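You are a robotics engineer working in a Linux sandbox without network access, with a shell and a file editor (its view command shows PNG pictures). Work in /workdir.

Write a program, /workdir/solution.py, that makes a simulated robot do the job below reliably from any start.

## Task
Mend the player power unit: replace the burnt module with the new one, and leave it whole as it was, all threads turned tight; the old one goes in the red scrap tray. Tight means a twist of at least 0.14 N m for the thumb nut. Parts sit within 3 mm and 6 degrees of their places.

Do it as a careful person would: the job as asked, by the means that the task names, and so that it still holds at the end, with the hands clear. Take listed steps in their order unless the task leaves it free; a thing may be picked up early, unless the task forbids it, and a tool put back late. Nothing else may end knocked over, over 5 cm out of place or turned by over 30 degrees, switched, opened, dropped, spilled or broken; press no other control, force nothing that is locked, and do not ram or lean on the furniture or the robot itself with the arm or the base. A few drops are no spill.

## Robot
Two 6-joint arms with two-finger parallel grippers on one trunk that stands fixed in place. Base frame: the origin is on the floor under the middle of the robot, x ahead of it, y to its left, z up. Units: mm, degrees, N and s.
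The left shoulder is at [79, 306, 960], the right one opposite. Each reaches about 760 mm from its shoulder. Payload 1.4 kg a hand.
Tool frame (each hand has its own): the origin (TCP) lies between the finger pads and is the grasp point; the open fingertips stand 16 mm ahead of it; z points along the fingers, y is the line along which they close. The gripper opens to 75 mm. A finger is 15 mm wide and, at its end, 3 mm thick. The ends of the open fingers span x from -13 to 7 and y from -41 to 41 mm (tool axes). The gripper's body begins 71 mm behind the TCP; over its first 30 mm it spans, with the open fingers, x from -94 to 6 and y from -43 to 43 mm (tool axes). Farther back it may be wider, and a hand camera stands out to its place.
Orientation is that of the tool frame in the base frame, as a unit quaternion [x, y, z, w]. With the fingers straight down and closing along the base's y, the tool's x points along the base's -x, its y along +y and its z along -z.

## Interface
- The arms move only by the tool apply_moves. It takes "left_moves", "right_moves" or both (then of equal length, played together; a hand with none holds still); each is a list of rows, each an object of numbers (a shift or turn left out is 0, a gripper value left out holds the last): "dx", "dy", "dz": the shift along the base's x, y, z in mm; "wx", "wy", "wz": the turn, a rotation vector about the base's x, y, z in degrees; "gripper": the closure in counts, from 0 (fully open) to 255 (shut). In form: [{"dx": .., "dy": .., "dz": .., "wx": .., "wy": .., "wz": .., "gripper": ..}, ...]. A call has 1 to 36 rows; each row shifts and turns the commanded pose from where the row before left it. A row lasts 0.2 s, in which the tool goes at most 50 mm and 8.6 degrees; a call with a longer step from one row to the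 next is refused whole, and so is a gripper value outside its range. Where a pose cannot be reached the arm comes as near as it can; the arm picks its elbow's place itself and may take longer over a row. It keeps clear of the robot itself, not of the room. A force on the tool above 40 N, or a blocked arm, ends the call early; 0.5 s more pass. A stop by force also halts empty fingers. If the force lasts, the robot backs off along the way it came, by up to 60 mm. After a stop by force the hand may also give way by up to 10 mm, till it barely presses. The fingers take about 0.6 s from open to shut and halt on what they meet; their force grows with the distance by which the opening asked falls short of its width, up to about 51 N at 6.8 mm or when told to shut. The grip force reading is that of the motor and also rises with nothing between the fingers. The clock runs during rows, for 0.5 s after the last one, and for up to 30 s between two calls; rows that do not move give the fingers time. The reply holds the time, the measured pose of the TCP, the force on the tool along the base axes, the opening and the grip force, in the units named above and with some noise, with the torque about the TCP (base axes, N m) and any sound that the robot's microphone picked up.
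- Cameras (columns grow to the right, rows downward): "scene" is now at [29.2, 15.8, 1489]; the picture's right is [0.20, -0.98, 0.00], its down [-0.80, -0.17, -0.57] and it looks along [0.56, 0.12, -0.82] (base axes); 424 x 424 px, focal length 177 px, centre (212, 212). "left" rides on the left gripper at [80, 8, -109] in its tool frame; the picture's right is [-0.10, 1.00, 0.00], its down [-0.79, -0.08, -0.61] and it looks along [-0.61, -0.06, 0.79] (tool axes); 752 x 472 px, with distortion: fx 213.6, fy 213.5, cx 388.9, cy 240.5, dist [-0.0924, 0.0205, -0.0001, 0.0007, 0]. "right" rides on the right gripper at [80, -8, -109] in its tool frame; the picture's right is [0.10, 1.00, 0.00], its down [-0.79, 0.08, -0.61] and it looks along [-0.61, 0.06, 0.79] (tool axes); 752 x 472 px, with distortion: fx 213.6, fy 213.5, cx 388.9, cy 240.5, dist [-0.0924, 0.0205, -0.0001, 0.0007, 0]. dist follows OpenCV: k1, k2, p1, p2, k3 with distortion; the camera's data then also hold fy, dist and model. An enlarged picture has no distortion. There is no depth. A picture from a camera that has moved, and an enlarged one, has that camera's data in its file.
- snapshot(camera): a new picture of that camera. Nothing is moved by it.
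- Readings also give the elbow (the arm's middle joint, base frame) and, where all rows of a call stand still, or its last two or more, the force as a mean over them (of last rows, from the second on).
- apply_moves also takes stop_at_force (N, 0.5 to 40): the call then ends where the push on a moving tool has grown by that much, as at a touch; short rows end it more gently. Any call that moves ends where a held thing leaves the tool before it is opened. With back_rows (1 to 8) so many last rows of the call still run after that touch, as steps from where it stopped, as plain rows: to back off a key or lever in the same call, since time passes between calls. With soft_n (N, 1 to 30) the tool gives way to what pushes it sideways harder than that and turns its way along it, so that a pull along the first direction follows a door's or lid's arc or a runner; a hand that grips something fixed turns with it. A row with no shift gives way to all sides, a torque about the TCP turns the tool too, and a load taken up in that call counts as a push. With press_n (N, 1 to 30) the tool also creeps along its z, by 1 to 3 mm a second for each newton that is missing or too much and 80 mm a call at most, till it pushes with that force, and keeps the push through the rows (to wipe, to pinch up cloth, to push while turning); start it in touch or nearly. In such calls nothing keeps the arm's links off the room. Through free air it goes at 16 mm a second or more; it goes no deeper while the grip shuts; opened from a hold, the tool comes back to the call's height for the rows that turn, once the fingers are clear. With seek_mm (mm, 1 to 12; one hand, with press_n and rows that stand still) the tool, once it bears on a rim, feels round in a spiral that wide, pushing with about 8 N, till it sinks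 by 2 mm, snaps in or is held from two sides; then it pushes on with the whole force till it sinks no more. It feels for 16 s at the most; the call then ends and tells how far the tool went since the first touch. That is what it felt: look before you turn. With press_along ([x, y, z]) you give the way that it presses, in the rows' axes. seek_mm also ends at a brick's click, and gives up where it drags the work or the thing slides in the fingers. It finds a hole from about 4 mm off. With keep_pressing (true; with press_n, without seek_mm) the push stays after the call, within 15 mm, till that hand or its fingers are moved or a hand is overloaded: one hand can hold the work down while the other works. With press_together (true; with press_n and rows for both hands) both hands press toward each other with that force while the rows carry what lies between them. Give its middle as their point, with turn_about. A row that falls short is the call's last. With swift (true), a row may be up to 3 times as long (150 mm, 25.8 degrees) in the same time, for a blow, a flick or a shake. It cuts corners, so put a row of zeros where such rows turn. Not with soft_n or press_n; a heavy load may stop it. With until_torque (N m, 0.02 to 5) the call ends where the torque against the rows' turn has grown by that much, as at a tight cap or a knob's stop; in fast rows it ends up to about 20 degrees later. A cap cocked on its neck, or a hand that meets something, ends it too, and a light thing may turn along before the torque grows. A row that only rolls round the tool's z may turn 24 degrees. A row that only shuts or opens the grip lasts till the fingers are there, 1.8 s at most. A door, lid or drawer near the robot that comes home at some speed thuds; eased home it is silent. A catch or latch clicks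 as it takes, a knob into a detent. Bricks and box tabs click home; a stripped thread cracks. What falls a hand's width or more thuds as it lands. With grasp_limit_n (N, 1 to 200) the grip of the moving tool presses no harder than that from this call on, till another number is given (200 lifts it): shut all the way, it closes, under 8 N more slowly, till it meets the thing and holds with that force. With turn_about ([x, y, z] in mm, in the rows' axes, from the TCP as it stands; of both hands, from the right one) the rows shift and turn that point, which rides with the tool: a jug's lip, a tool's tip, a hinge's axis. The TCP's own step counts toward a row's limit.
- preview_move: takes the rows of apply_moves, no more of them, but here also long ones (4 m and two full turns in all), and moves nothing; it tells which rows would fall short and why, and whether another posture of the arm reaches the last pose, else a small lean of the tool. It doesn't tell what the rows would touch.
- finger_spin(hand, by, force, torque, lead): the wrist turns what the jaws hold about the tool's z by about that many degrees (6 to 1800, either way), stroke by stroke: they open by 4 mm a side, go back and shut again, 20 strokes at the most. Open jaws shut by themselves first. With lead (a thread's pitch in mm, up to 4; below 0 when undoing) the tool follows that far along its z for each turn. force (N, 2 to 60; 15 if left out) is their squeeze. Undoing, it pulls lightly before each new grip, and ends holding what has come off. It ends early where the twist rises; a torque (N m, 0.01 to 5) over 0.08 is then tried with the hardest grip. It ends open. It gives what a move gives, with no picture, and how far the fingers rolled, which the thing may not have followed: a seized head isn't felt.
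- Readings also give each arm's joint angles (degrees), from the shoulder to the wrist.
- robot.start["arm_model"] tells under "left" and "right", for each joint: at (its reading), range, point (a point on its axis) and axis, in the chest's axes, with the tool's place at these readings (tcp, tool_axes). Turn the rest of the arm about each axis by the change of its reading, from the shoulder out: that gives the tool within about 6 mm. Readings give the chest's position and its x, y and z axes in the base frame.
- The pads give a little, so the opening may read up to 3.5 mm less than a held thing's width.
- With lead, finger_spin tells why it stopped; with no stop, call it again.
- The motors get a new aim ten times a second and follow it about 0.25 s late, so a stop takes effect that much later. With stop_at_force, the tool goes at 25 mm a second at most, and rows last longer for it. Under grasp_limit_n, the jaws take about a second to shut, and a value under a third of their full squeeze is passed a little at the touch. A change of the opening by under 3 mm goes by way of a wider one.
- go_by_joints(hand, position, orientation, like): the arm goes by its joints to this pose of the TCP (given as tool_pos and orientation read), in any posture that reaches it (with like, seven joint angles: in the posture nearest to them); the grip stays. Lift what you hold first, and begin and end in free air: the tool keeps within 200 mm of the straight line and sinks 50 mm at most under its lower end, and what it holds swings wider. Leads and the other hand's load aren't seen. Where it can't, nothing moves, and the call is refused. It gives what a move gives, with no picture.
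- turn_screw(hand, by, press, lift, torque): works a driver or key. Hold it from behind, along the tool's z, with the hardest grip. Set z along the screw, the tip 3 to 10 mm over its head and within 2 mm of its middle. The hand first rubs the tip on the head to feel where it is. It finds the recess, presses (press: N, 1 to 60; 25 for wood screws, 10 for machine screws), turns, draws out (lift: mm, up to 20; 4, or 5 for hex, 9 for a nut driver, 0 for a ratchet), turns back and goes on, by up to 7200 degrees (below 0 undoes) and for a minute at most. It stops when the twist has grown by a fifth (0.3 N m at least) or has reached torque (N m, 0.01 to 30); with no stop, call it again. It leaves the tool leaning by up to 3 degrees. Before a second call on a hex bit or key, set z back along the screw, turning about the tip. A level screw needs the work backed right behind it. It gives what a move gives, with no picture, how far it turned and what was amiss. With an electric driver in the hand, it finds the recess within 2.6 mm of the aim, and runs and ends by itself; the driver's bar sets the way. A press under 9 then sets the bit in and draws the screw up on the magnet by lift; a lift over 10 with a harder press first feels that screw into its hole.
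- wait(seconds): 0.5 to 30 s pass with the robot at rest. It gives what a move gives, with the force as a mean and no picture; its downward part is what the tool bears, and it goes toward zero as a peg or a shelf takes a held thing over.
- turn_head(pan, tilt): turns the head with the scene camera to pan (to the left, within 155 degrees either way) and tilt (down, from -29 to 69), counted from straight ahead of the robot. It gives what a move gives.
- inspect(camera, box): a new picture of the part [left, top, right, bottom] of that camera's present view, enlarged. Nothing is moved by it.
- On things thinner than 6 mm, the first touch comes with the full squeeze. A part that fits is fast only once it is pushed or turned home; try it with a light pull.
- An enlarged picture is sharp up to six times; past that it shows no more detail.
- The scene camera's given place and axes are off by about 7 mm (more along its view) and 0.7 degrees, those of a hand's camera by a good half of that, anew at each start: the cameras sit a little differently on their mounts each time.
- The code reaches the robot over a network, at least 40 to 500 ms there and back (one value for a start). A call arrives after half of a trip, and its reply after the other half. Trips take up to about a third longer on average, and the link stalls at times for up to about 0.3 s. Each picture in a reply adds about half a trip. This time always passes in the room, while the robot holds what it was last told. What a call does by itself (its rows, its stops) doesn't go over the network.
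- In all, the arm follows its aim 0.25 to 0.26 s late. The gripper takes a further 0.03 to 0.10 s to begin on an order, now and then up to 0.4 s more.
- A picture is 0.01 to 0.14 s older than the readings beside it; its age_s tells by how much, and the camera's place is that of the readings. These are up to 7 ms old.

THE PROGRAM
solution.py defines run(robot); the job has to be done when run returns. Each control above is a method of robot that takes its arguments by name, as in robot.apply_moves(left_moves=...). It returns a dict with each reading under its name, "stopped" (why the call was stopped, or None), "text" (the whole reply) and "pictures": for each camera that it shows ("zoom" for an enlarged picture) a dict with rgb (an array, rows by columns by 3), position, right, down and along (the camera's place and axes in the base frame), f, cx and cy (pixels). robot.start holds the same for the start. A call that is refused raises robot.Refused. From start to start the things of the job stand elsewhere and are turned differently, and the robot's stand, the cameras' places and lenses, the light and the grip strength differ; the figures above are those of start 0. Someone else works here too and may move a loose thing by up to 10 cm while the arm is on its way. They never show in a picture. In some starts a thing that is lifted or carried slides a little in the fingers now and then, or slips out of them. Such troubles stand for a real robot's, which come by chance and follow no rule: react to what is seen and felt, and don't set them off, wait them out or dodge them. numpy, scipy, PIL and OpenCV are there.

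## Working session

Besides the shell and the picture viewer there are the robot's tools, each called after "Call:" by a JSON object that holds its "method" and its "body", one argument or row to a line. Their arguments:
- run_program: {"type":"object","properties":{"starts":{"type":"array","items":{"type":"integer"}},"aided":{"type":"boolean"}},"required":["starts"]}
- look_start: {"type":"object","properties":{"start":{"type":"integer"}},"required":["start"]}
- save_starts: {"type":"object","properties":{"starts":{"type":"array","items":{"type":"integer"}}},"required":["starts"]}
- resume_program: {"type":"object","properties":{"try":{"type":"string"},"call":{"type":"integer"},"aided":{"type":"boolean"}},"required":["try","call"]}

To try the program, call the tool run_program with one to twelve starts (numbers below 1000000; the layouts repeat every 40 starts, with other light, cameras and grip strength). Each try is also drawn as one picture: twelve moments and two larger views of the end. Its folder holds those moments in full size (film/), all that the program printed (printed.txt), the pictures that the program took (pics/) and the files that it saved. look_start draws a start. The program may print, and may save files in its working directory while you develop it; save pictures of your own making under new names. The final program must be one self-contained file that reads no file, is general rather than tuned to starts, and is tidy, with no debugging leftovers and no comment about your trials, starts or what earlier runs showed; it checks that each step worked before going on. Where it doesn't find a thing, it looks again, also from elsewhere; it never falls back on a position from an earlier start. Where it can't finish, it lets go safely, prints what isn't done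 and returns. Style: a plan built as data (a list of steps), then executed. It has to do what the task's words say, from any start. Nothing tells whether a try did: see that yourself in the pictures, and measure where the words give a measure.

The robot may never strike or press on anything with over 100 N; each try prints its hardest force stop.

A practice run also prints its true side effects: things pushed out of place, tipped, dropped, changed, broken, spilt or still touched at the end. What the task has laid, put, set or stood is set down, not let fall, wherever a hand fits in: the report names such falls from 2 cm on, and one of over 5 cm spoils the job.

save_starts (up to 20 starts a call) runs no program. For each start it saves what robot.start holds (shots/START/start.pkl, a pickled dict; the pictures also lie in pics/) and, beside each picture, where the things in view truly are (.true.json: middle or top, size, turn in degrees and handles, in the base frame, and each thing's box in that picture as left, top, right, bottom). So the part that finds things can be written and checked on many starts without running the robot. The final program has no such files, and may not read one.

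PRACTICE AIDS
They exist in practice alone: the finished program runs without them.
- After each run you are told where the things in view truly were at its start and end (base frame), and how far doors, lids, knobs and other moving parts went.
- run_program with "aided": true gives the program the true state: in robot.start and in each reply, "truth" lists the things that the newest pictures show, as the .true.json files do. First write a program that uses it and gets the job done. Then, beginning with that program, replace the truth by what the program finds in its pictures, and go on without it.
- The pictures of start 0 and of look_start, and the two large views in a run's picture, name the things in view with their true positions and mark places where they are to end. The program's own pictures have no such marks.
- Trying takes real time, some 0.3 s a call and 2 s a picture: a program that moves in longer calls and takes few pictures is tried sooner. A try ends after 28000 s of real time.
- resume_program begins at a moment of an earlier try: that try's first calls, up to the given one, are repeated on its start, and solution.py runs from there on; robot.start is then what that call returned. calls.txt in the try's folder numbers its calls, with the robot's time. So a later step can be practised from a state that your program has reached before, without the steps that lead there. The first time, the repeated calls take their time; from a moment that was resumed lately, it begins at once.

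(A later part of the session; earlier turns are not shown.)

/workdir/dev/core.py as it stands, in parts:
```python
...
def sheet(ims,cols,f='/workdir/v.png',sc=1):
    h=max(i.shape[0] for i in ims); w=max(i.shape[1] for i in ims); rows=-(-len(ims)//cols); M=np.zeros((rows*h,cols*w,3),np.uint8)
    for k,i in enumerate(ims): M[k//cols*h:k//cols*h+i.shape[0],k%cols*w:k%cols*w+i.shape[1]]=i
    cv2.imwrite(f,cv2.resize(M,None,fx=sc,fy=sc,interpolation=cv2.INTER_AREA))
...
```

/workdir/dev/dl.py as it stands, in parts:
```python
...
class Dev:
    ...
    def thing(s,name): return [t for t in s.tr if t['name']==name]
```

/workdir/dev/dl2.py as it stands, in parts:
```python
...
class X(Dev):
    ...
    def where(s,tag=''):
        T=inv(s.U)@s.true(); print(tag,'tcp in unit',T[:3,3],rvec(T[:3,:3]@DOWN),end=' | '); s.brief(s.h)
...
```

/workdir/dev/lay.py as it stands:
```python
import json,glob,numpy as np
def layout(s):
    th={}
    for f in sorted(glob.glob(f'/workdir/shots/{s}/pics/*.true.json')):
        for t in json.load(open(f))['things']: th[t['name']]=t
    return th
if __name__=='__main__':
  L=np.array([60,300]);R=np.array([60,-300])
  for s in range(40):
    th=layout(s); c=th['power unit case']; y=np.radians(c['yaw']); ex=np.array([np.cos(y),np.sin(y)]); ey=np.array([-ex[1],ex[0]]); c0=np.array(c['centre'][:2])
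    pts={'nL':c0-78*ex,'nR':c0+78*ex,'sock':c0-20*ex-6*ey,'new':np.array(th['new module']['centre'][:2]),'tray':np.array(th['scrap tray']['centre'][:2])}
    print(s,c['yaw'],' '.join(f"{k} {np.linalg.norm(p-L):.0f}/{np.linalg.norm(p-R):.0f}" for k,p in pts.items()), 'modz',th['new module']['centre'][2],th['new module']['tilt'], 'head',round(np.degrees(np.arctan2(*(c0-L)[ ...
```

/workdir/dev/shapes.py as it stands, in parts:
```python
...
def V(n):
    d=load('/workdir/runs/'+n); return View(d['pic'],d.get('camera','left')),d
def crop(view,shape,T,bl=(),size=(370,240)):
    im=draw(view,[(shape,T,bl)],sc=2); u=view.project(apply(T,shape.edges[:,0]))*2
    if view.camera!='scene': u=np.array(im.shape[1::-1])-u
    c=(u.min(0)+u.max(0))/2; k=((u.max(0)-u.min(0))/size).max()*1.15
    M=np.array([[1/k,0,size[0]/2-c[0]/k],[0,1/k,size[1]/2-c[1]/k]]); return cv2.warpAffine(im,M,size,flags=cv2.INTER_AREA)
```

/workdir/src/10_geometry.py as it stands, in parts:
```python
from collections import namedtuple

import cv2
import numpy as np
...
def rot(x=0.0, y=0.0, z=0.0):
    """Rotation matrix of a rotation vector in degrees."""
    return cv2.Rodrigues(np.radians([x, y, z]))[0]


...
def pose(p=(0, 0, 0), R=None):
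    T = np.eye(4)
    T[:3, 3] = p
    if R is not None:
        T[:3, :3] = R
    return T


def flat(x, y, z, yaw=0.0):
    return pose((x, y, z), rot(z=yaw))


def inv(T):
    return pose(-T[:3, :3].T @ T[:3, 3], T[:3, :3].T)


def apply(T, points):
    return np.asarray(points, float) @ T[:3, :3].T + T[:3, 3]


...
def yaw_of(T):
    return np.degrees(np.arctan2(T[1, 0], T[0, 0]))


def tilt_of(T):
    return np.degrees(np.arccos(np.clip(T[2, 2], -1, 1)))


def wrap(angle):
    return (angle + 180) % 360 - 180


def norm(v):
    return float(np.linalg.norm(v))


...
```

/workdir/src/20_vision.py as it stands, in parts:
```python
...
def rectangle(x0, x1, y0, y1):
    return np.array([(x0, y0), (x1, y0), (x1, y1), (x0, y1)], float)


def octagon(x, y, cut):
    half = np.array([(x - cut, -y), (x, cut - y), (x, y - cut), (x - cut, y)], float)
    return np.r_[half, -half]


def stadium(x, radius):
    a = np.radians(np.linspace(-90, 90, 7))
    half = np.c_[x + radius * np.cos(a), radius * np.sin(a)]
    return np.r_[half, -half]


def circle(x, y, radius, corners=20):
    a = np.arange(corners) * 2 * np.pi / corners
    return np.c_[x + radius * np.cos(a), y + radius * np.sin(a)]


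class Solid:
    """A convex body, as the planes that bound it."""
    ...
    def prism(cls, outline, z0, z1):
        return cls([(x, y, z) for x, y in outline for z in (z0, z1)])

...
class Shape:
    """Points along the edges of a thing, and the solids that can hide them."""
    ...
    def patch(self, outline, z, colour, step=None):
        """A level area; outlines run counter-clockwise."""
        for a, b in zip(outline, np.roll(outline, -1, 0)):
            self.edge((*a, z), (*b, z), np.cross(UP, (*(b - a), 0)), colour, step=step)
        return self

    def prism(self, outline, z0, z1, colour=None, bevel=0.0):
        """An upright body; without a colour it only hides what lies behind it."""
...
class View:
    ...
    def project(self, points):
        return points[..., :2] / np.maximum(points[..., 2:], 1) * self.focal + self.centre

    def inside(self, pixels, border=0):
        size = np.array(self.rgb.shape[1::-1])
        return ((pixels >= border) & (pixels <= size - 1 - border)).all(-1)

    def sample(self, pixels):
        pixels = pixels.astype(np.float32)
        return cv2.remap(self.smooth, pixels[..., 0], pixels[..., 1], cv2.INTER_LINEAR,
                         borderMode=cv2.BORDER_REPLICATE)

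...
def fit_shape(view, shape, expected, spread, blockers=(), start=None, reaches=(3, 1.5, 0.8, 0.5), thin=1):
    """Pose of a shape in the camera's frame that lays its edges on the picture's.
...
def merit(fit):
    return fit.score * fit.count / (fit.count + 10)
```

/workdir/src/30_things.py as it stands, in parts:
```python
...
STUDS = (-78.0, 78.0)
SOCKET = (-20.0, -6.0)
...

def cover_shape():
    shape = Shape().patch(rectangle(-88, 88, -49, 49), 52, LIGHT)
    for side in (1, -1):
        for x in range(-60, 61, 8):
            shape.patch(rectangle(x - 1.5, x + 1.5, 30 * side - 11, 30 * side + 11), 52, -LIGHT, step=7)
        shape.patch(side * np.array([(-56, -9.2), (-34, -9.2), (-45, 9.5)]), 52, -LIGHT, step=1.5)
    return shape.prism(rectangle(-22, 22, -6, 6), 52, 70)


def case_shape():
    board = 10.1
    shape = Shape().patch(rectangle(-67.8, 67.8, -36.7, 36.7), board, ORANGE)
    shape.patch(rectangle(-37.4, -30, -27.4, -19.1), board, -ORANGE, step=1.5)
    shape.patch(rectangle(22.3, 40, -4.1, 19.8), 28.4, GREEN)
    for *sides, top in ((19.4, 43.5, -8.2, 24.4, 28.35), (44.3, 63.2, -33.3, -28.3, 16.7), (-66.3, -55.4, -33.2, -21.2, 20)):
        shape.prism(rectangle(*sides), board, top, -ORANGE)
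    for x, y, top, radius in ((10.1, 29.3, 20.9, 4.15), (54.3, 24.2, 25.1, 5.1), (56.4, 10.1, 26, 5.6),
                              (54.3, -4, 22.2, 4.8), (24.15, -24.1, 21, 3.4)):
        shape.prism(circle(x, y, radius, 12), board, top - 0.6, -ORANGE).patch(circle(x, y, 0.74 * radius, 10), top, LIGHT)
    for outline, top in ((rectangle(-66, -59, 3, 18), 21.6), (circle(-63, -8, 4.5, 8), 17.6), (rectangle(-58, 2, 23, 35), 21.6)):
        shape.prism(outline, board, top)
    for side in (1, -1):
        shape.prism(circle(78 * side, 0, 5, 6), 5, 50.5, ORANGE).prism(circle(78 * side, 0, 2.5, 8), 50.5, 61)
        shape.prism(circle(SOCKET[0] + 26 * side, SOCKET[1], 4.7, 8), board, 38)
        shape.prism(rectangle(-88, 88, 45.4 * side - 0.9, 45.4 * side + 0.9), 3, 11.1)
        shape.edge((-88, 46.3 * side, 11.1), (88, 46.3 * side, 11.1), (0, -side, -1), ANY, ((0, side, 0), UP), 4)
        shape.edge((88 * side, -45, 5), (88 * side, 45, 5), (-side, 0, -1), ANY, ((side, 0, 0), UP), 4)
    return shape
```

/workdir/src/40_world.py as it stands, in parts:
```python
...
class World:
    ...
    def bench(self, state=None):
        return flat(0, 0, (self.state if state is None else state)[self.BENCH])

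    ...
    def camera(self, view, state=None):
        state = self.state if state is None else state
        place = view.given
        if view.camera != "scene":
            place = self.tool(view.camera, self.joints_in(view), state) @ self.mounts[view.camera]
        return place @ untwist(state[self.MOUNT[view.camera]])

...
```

```bash
cd /workdir; python3 - <<'EOF'
p='src/30_things.py'; s=open(p).read()
a=s.index('def cover_shape'); b=s.index('def case_shape')
s=s[:a]+'''def hand_points(opening):
    """Points on the gripper and its camera, each with the room that it needs."""
    points = []
    for z, front, thickness, room in ((16, -5, 3, 1.5), (3, -16, 5, 2), (-11, -27, 8, 3), (-30, -45, 15, 5), (-50, -65, 22, 6)):
        points += [(x, side * (opening / 2 + y), z, room) for x in (front, (front + 7) / 2, 7)
                   for y in (0, thickness) for side in (1, -1)]
    points += [(x, y, z, 8) for x in (-94, -69, -44, -19, 6) for y in (-43, 0, 43) for z in (-71, -101)]
    points += [(x, y, z, 5) for x, z in ((97, -96), (110, -114), (63, -122), (30, -135)) for y in (-29, 0, 29)]
    return np.array(points + [(-44, 0, -125, 45)], float)


def cover_shape():
    shape = Shape().patch(rectangle(-88, 88, -49, 49), 36, LIGHT)
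    for side in (1, -1):
        for x in range(-60, 61, 8):
            shape.patch(rectangle(x - 1.5, x + 1.5, 30 * side - 11, 30 * side + 11), 36, -LIGHT, step=7)
        shape.patch(side * np.array([(-56, -9.2), (-34, -9.2), (-45, 9.5)]), 36, -LIGHT, step=1.5)
        shape.prism(rectangle(-88, 88, 48.3 * side - 0.7, 48.3 * side + 0.7), 0, 35.9)
    return shape.prism(rectangle(-22, 22, -6, 6), 36, 54).prism(rectangle(-88, 88, -49, 49), 34.5, 35.9)


def nut_shape():
    return Shape(1.5).prism(circle(0, 0, 10.8), 0, 14, ORANGE, 0.4).patch(circle(0, 0, 3.1, 12), 14, ANY)


def clamp_shape():
    shape = Shape(1.5).prism(stadium(26.4, 5.55), 8.5, 12, CREAM).prism(octagon(13.3, 5.55, 0.8), 11, 17.8, CREAM, 0.6)
    for side in (1, -1):
        shape.prism(circle(26.3 * side, 0, 5.65, 12), 0, 8.5, CREAM)
    return shape


def sink_shape():
    shape = Shape(1.5).prism(rectangle(-18.5, 18.5, -12.6, 12.6), 0, 5.8, ANY)
    for x in np.arange(-4, 5) * 4.41:
        fin = rectangle(x - 0.98, x + 0.98, -12.55, 12.55)
        shape.prism(fin, 5.8, 12.65).patch(fin, 12.7, LIGHT, step=3)
    return shape


def module_shape(colour):
    shape = Shape(1.5).prism(octagon(16, 10, 0.8), 4, 14, colour, 0.6).patch(rectangle(-14.7, -9.7, -9.5, 9.5), 14, LIGHT)
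    for x in np.arange(-5.5, 6) * 2.54:
        for side in (1, -1):
            face = np.array([0, side, 0.0])
            for edge in (1, -1):
                shape.edge((x + 0.4 * edge, 7.6 * side, 0), (x + 0.4 * edge, 7.6 * side, 3), (-edge, 0, 0), LIGHT, (face, face), 3)
    return shape


def tray_shape():
    return Shape(3).patch(octagon(50, 45, 5), 19.5, RED).prism(octagon(50, 45, 5), 0, 1)


def leaflet_shape():
    """Its frame lies at the left end of its lower edge."""
    shape, face = Shape(6), np.array([0, -0.8, 0.6])
    shape.edge((0, 0, 2), (250, 0, 2), (0, 1, 1), LIGHT, (face, face))
    shape.edge((0, 0, 2), (0, 193, 265), (1, 0, 0), LIGHT, (face, face))
    shape.solids = [Solid([(x, y + thick, z) for x in (0, 420) for y, z in ((0, 0), (193, 265)) for thick in (-8, 16)]),
                    Solid([(x, y, z) for x in (30, 390) for y, z in ((0, 0), (193, 0), (193, 265))])]
    return shape


'''+s[b:]
s+='''

Grip = namedtuple("Grip", "height yaw lean width")       # the fingertips' height on the part, and the hand's turn
Seat = namedtuple("Seat", "place entry lift press")      # entry and lift: heights at which it meets its mate and is free


class Thing:
    """A loose thing: how it looks, how it is held, where it belongs and where it is believed to be."""

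    def __init__(self, name, shape, size, mark, turns, grip=None, seat=None):
        self.name, self.shape, self.size, self.mark, self.grip, self.seat = name, shape, np.array(size, float), mark, grip, seat
        self.turns = turns                  # yaws that make no difference to it
        self.corners = np.array(list(product((-0.5, 0.5), (-0.5, 0.5), (0, 1)))) * size
        self.box, self.middle = Solid(self.corners), self.corners.mean(0)
        self.on, self.place = ("unit", seat.place) if seat else (None, None)
        self.fast = seat is not None        # pushed or turned home
        self.sure = False                   # seen from close by since it last moved on its own

    def outline(self):
        """Points on its box."""
        steps = [np.linspace(-0.5, 0.5, int(length // 25) + 2) for length in self.size[:2]]
        return np.array(list(product(*steps, (0, 1)))) * self.size


Mark = namedtuple("Mark", "colour strength point area")   # a spot by which a thing is told from the bench


def make_things():
    half = (0, 180)
    module_grip, module_seat = Grip(7, 0, 15, 20), Seat(flat(*SOCKET, 13.6), 4, 30, 16)
    things = [Thing(name, nut_shape(), (21.6, 21.6, 14), Mark(ORANGE, 0.45, (0, 0, 8), (150, 1000)), range(0, 360, 30),
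                    Grip(3, 0, 0, 21.5), Seat(flat(x, 0, 52), 9, 17, 5)) for name, x in zip(("left nut", "right nut"), STUDS)]
    things += [
        Thing("cover", cover_shape(), (176, 98, 54), Mark(ORANGE, 0.22, (45, 0, 36), (40, 400)), half,
              Grip(40, 90, 15, 44), Seat(flat(0, 0, 16), 10.5, 52, 6)),
        Thing("clamp", clamp_shape(), (64, 11.2, 18), Mark(CREAM, 0.45, (0, 0, 12), (350, 2200)), half,
              Grip(11, 0, 15, 11.1), Seat(flat(*SOCKET, 30), 8, 20, 16)),
        Thing("heat sink", sink_shape(), (37, 25.2, 13), Mark(LIGHT, 0.3, (0, 0, 10), (300, 2000)), half,
              Grip(4, 0, 15, 25), Seat(flat(*SOCKET, 24.6), 3, 22, 5)),
        Thing("burnt module", module_shape(ANY), (32, 20, 14), Mark(LIGHT, 0.45, (-12, 0, 14), (30, 300)), (0,),
              module_grip, module_seat),
        Thing("new module", module_shape(BLUE), (32, 20, 14), Mark(BLUE, 0.3, (1, 0, 9), (150, 1500)), (0,),
              module_grip, module_seat),
        Thing("tray", tray_shape(), (100, 90, 20), Mark(RED, 0.4, (0, 0, 12), (5000, 14000)), half)]
    things = {thing.name: thing for thing in things}
    things["new module"].on, things["new module"].fast = None, False
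    return things
'''
open(p,'w').write(s)
p='src/10_geometry.py'; s=open(p).read()
s=s.replace('from collections import namedtuple\n','from collections import namedtuple\nfrom itertools import product\n')
open(p,'w').write(s)
EOF
cat > src/35_search.py <<'EOF'


# ---------------------------------------------------------------- finding things on the bench

class BenchMap:
    """A picture laid out on the bench's plane; rows run along x and columns along y."""

    CORNER, PIXEL, SIZE = np.array([200.0, -560.0]), 1.5, (400, 880)

    def __init__(self, view, camera, height):
        self.eye, self.height = camera[:3, 3], height
        seen = apply(inv(camera), self.point(np.moveaxis(np.indices(self.SIZE), 0, -1)))
        pixels = view.project(seen)
        self.shown = view.inside(pixels, 1) & (seen[..., 2] > 1)
        self.picture = view.sample(pixels)
        coarse = np.where(self.shown[..., None], self.picture, np.median(self.picture[self.shown], 0))[::4, ::4]
        ground = cv2.medianBlur(np.ascontiguousarray(coarse.clip(0, 255).astype(np.uint8)), 41)
        self.contrast = np.log(self.picture / cv2.resize(ground, self.SIZE[::-1])) * self.shown[..., None]

    def point(self, cells):
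        xy = self.CORNER + self.PIXEL * np.asarray(cells)
        return np.concatenate([xy, np.full(xy.shape[:-1] + (1,), self.height)], -1)

    def raised(self, point, height):
        """Where the line of sight to a point of the map is that high over the bench."""
        return point + (self.eye - point) * height / (self.eye[2] - self.height)

    def blobs(self, colour, strength, area):
        """The cells of each patch that stands out from the bench in this colour."""
        mask = cv2.morphologyEx(np.uint8(self.contrast @ colour > strength), cv2.MORPH_CLOSE, np.ones((3, 3)))
        count, labels, stats, _ = cv2.connectedComponentsWithStats(mask)
        return [np.argwhere(labels == i) for i in range(1, count)
                if area[0] < stats[i, cv2.CC_STAT_AREA] * self.PIXEL ** 2 < area[1]]

    def spots(self, mark):
        return [self.point(cells.mean(0)) for cells in self.blobs(mark.colour, mark.strength, mark.area)]

    def front_edge(self, behind, y0, y1):
        """x of the longest straight step in brightness that runs along the bench ahead of the robot."""
        columns = slice(*((np.array([y0, y1]) - self.CORNER[1]) / self.PIXEL).astype(int))
        level = np.log(cv2.GaussianBlur(self.picture.mean(2), (0, 0), 1.5))[:, columns]
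        steps = np.abs(level[4:] - level[:-4]) * (self.shown[4:] & self.shown[:-4])[:, columns]
        profile = np.percentile(ndimage.maximum_filter1d(steps, 5, axis=0), 30, axis=1)
        x = self.CORNER[0] + self.PIXEL * (np.arange(len(profile)) + 2)
        profile[x > behind] = 0
        return x[profile >= 0.6 * profile.max()].max()


def resting_turns(thing):
    """The ways in which it can lie: upright first."""
    faces = [np.eye(3)] if thing.size.max() > 80 else [np.eye(3), rot(x=90), rot(x=-90), rot(x=180)]
    step = np.degrees(5 / norm(thing.size[:2] / 2 + np.abs(thing.mark.point[:2]) * (thing.size.max() > 80)))
    span = 360 if len(thing.turns) == 1 or any(thing.mark.point[:2]) and thing.size.max() > 80 else 180
    yaws = np.linspace(0, span, int(span / step), endpoint=False)
    return [rot(z=yaw) @ face for face in faces for yaw in yaws]


def lowest(thing, T):
    return apply(T, thing.corners)[:, 2].min()


def recognise(view, camera, bench_map, thing, spot, rise=0.0, blockers=()):
    """The best fit of a thing whose mark shows at this spot of the map."""
    back, thin, guesses = inv(camera), max(1, len(thing.shape.edges) // 250), []
    for R in resting_turns(thing):
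        mark = R @ thing.mark.point
        guesses.append(pose(bench_map.raised(spot, rise + mark[2] - lowest(thing, pose(R=R))) - mark, R))

    def fit(guess, sigmas, **options):
        turn = np.kron(np.eye(2), guess[:3, :3].T)
        return fit_shape(view, thing.shape, back @ guess, turn @ np.diag(np.square(sigmas)) @ turn.T, **options)

    small = thing.size.max() < 80
    rough = [(fit(guess, (6, 6, 3, 3, 3, 8), reaches=(4, 2), thin=thin), guess) for guess in guesses]
    fine = [fit(guess, (8, 8, 10, 2 + 12 * small, 2 + 12 * small, 12), blockers=blockers, start=first.pose)
            for first, guess in sorted(rough, key=lambda pair: merit(pair[0]))[-6:]]
    return max(fine, key=merit)
EOF
cat > dev/t21.py <<'EOF'
from shapes import *
import sys
th=make_things(); ims=[]
for s in (25,29,15,32,33,34,14,36):
  for n in ('m1','m2'):
    v,d=V(f'023_start{s}/{n}'); C=d['C']; t=[t for t in d['truth'] if t['name']=='new module'][0]
    t0=time.time(); bm=BenchMap(v,C,750.); m=th['new module']; sp=bm.spots(m.mark)
    sp=[p for p in sp if norm(p[:2]-t['centre'][:2])<70]
    if not sp: print(s,n,'none'); continue
    f=max((recognise(v,C,bm,m,p) for p in sp),key=merit); T=C@f.pose
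    print(s,n,len(sp),'%.2f'%f.score,f.count,apply(T,m.middle)-t['centre'],'yaw %.0f/%.0f tilt %.0f/%.0f'%(yaw_of(T),t['yaw'],tilt_of(T),t['tilt']),'%.1fs'%(time.time()-t0))
    ims.append(crop(v,m.shape,f.pose,size=(190,160)))
sheet(ims,8)
EOF
cd dev; python3 t21.py
```

```text
25 m1 1 0.93 99 [-9.85 -0.12 -0.67] yaw 53/-130 tilt 93/90 0.6s
25 m2 1 0.89 99 [-2.96 -2.93 -4.31] yaw -128/-130 tilt 92/90 0.5s
29 m1 1 0.99 98 [2.18 7.66 4.5 ] yaw 19/16 tilt 91/90 0.6s
29 m2 1 1.00 96 [2.34 4.8  3.45] yaw 19/16 tilt 90/90 0.5s
15 m1 1 0.72 108 [-1.34  9.06 -0.3 ] yaw 157/-28 tilt 15/24 0.5s
15 m2 1 0.92 108 [0.25 6.49 2.17] yaw -27/-28 tilt 23/24 0.6s
32 m1 1 0.99 108 [6.75 0.98 2.18] yaw -131/-131 tilt 18/26 0.6s
32 m2 1 0.83 109 [3.23 6.92 4.75] yaw -135/-131 tilt 12/26 0.6s
33 m1 none
33 m2 none
34 m1 1 0.88 132 [-5.17  8.3   1.06] yaw 101/101 tilt 2/0 0.4s
34 m2 1 0.81 129 [-0.92  2.68 -1.46] yaw 100/101 tilt 1/0 0.6s
14 m1 1 0.99 108 [-2.44  9.25 -0.56] yaw -31/-32 tilt 1/0 0.6s
14 m2 1 0.99 109 [ 0.02  4.62 -2.68] yaw -31/-32 tilt 1/0 0.4s
36 m1 1 0.98 109 [ 4.07 -1.69  8.61] yaw 167/165 tilt 4/0 0.4s
36 m2 1 0.98 108 [ 3.26 -5.44  7.31] yaw 167/165 tilt 3/0 0.6s
```

View /workdir/v.png

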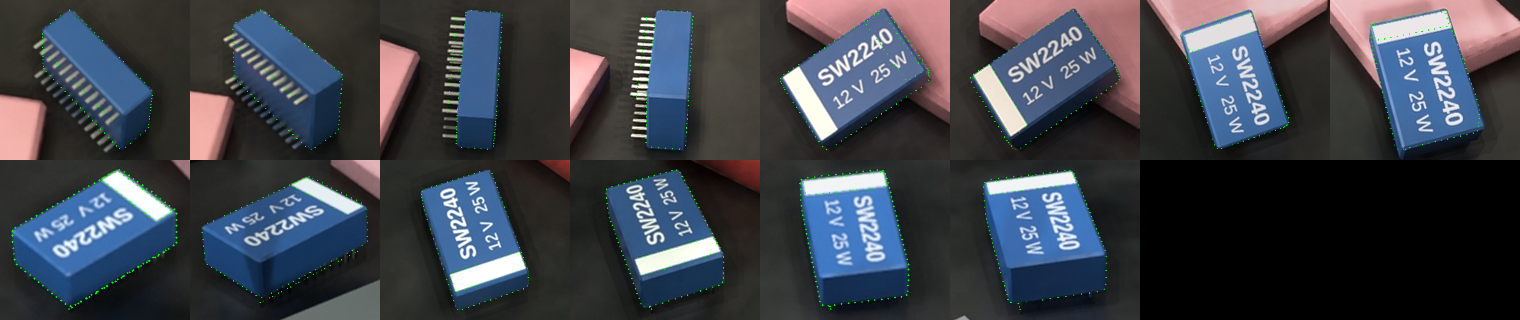

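```bash
cd /workdir; python3 - <<'EOF'
p='src/35_search.py'; s=open(p).read()
s=s.replace('''    return max(fine, key=merit)
''','''    best = max(fine, key=merit).pose
    turned = [fit(camera @ best @ T, sigmas, blockers=blockers) for T in (np.eye(4), flat(0, 0, 0, 180))]
    return max(turned, key=merit)
''').replace('''    small = thing.size.max() < 80
''','''    tilt = 14 if thing.size.max() < 80 else 2
    sigmas = (8, 8, 10, tilt, tilt, 12)
''').replace("(8, 8, 10, 2 + 12 * small, 2 + 12 * small, 12), blockers","sigmas, blockers")
open(p,'w').write(s)
EOF
cat > dev/t22.py <<'EOF'
from shapes import *
from lay import layout
th=make_things(); ims=[]
v,d=V('023_start33/m1'); bm=BenchMap(v,d['C'],750.); print([(bm.point(c.mean(0)),len(c)*2.25) for c in bm.blobs(BLUE,.3,(50,1e6))],[t['centre'] for t in d['truth'] if t['name']=='new module'])
for s in (3,9,15,16,25,33,34,36):
    v,d=V(f'015_start{s}/s1'); v.camera='scene'; C=v.given; tr=layout(s); t0=time.time(); bm=BenchMap(v,C,750.); out=[]; items=[]
    for n,k in (('cover','vented cover'),('tray','scrap tray'),('new module','new module')):
        m=th[n]; sp=[p for p in bm.spots(m.mark) if p[0]<760]
        fs=sorted((recognise(v,C,bm,m,p,16 if n=='cover' else 0) for p in sp),key=merit)[::-1]
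        if not fs: out.append(n+' none'); continue
        T=C@fs[0].pose; items.append((m.shape,fs[0].pose)); out.append('%s %d %s d=%s yaw %.0f'%(n[:5],len(sp),[round(f.score,2) for f in fs[:3]],(apply(T,m.middle)-tr[k]['centre']).round(0),wrap(yaw_of(T)-tr[k]['yaw'])))
    px=tr['parts pad']['centre'][0] if 'parts pad' in tr else 665
    print(s,*out,'edge %.0f'%(bm.front_edge(tr['power unit case']['centre'][0]-40,100,480)-px),'%.1fs'%(time.time()-t0))
    c=bm.contrast; ims.append(np.uint8(np.clip(128+np.stack([c@BLUE,c@ORANGE,c@RED],-1)*300,0,255))[::-1,::-1][:,130:700])
sheet(ims[:6],3,sc=.85)
EOF
cd dev; python3 t22.py; python3 t21.py | grep '^15'; python3 t22.py >/dev/null
```

```text
[(array([690.41, -94.41, 750.  ]), 1467.0)] [[624.0, -123.0, 766.0]]
3 cover 2 [np.float64(0.88), np.float64(0.88)] d=[ -8. -12.  12.] yaw 0 tray 1 [np.float64(0.72)] d=[ -5. -14.   7.] yaw 91 new m 1 [np.float64(0.75)] d=[ -4. -11.   4.] yaw -1 edge -224 2.7s
9 cover 2 [np.float64(0.91), np.float64(0.91)] d=[-6. -3. -0.] yaw -0 tray none new m 1 [np.float64(0.61)] d=[132. 727.   3.] yaw -29 edge -222 2.8s
15 cover 4 [np.float64(0.94), np.float64(0.29), np.float64(0.22)] d=[-7.  2. 12.] yaw 0 tray 1 [np.float64(0.92)] d=[1. 4. 2.] yaw -91 new m 2 [np.float64(0.8), np.float64(0.54)] d=[ 7.  4. -3.] yaw 1 edge -182 6.0s
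16 cover 2 [np.float64(0.93), np.float64(0.93)] d=[-16.  -7.  -2.] yaw -1 tray 1 [np.float64(0.99)] d=[-14. -10.  -0.] yaw -1 new m 2 [np.float64(0.91), np.float64(0.57)] d=[-22.  -5.   5.] yaw 1 edge -234 2.8s
25 cover 3 [np.float64(0.92), np.float64(0.92), np.float64(0.31)] d=[-7. -0.  5.] yaw 0 tray 1 [np.float64(0.84)] d=[-6.  9.  8.] yaw 90 new m 1 [np.float64(0.57)] d=[117. 704.   1.] yaw 172 edge -221 3.5s
33 cover 1 [np.float64(0.91)] d=[ 5.  0. 12.] yaw -0 tray 1 [np.float64(0.92)] d=[16.  0. -6.] yaw 179 new m 1 [np.float64(0.76)] d=[25. -5. -9.] yaw -4 edge -206 1.5s
34 cover 3 [np.float64(0.91), np.float64(0.91), np.float64(0.48)] d=[-22.   6.  -0.] yaw -179 tray 1 [np.float64(0.94)] d=[-23.   9.  -5.] yaw -178 new m 1 [np.float64(1.0)] d=[-27.   9.   6.] yaw 2 edge -249 3.6s
36 cover 3 [np.float64(0.96), np.float64(0.96), np.float64(0.49)] d=[-13.  10.   6.] yaw 0 tray 1 [np.float64(0.88)] d=[-5. 15. -1.] yaw -0 new m 1 [np.float64(0.95)] d=[-12.  13.   3.] yaw -1 edge -230 3.9s
15 m1 1 0.94 108 [-1.87  8.34  1.53] yaw -28/-28 tilt 24/24 0.4s
15 m2 1 0.92 108 [0.22 6.44 2.27] yaw -27/-28 tilt 24/24 0.5s
```

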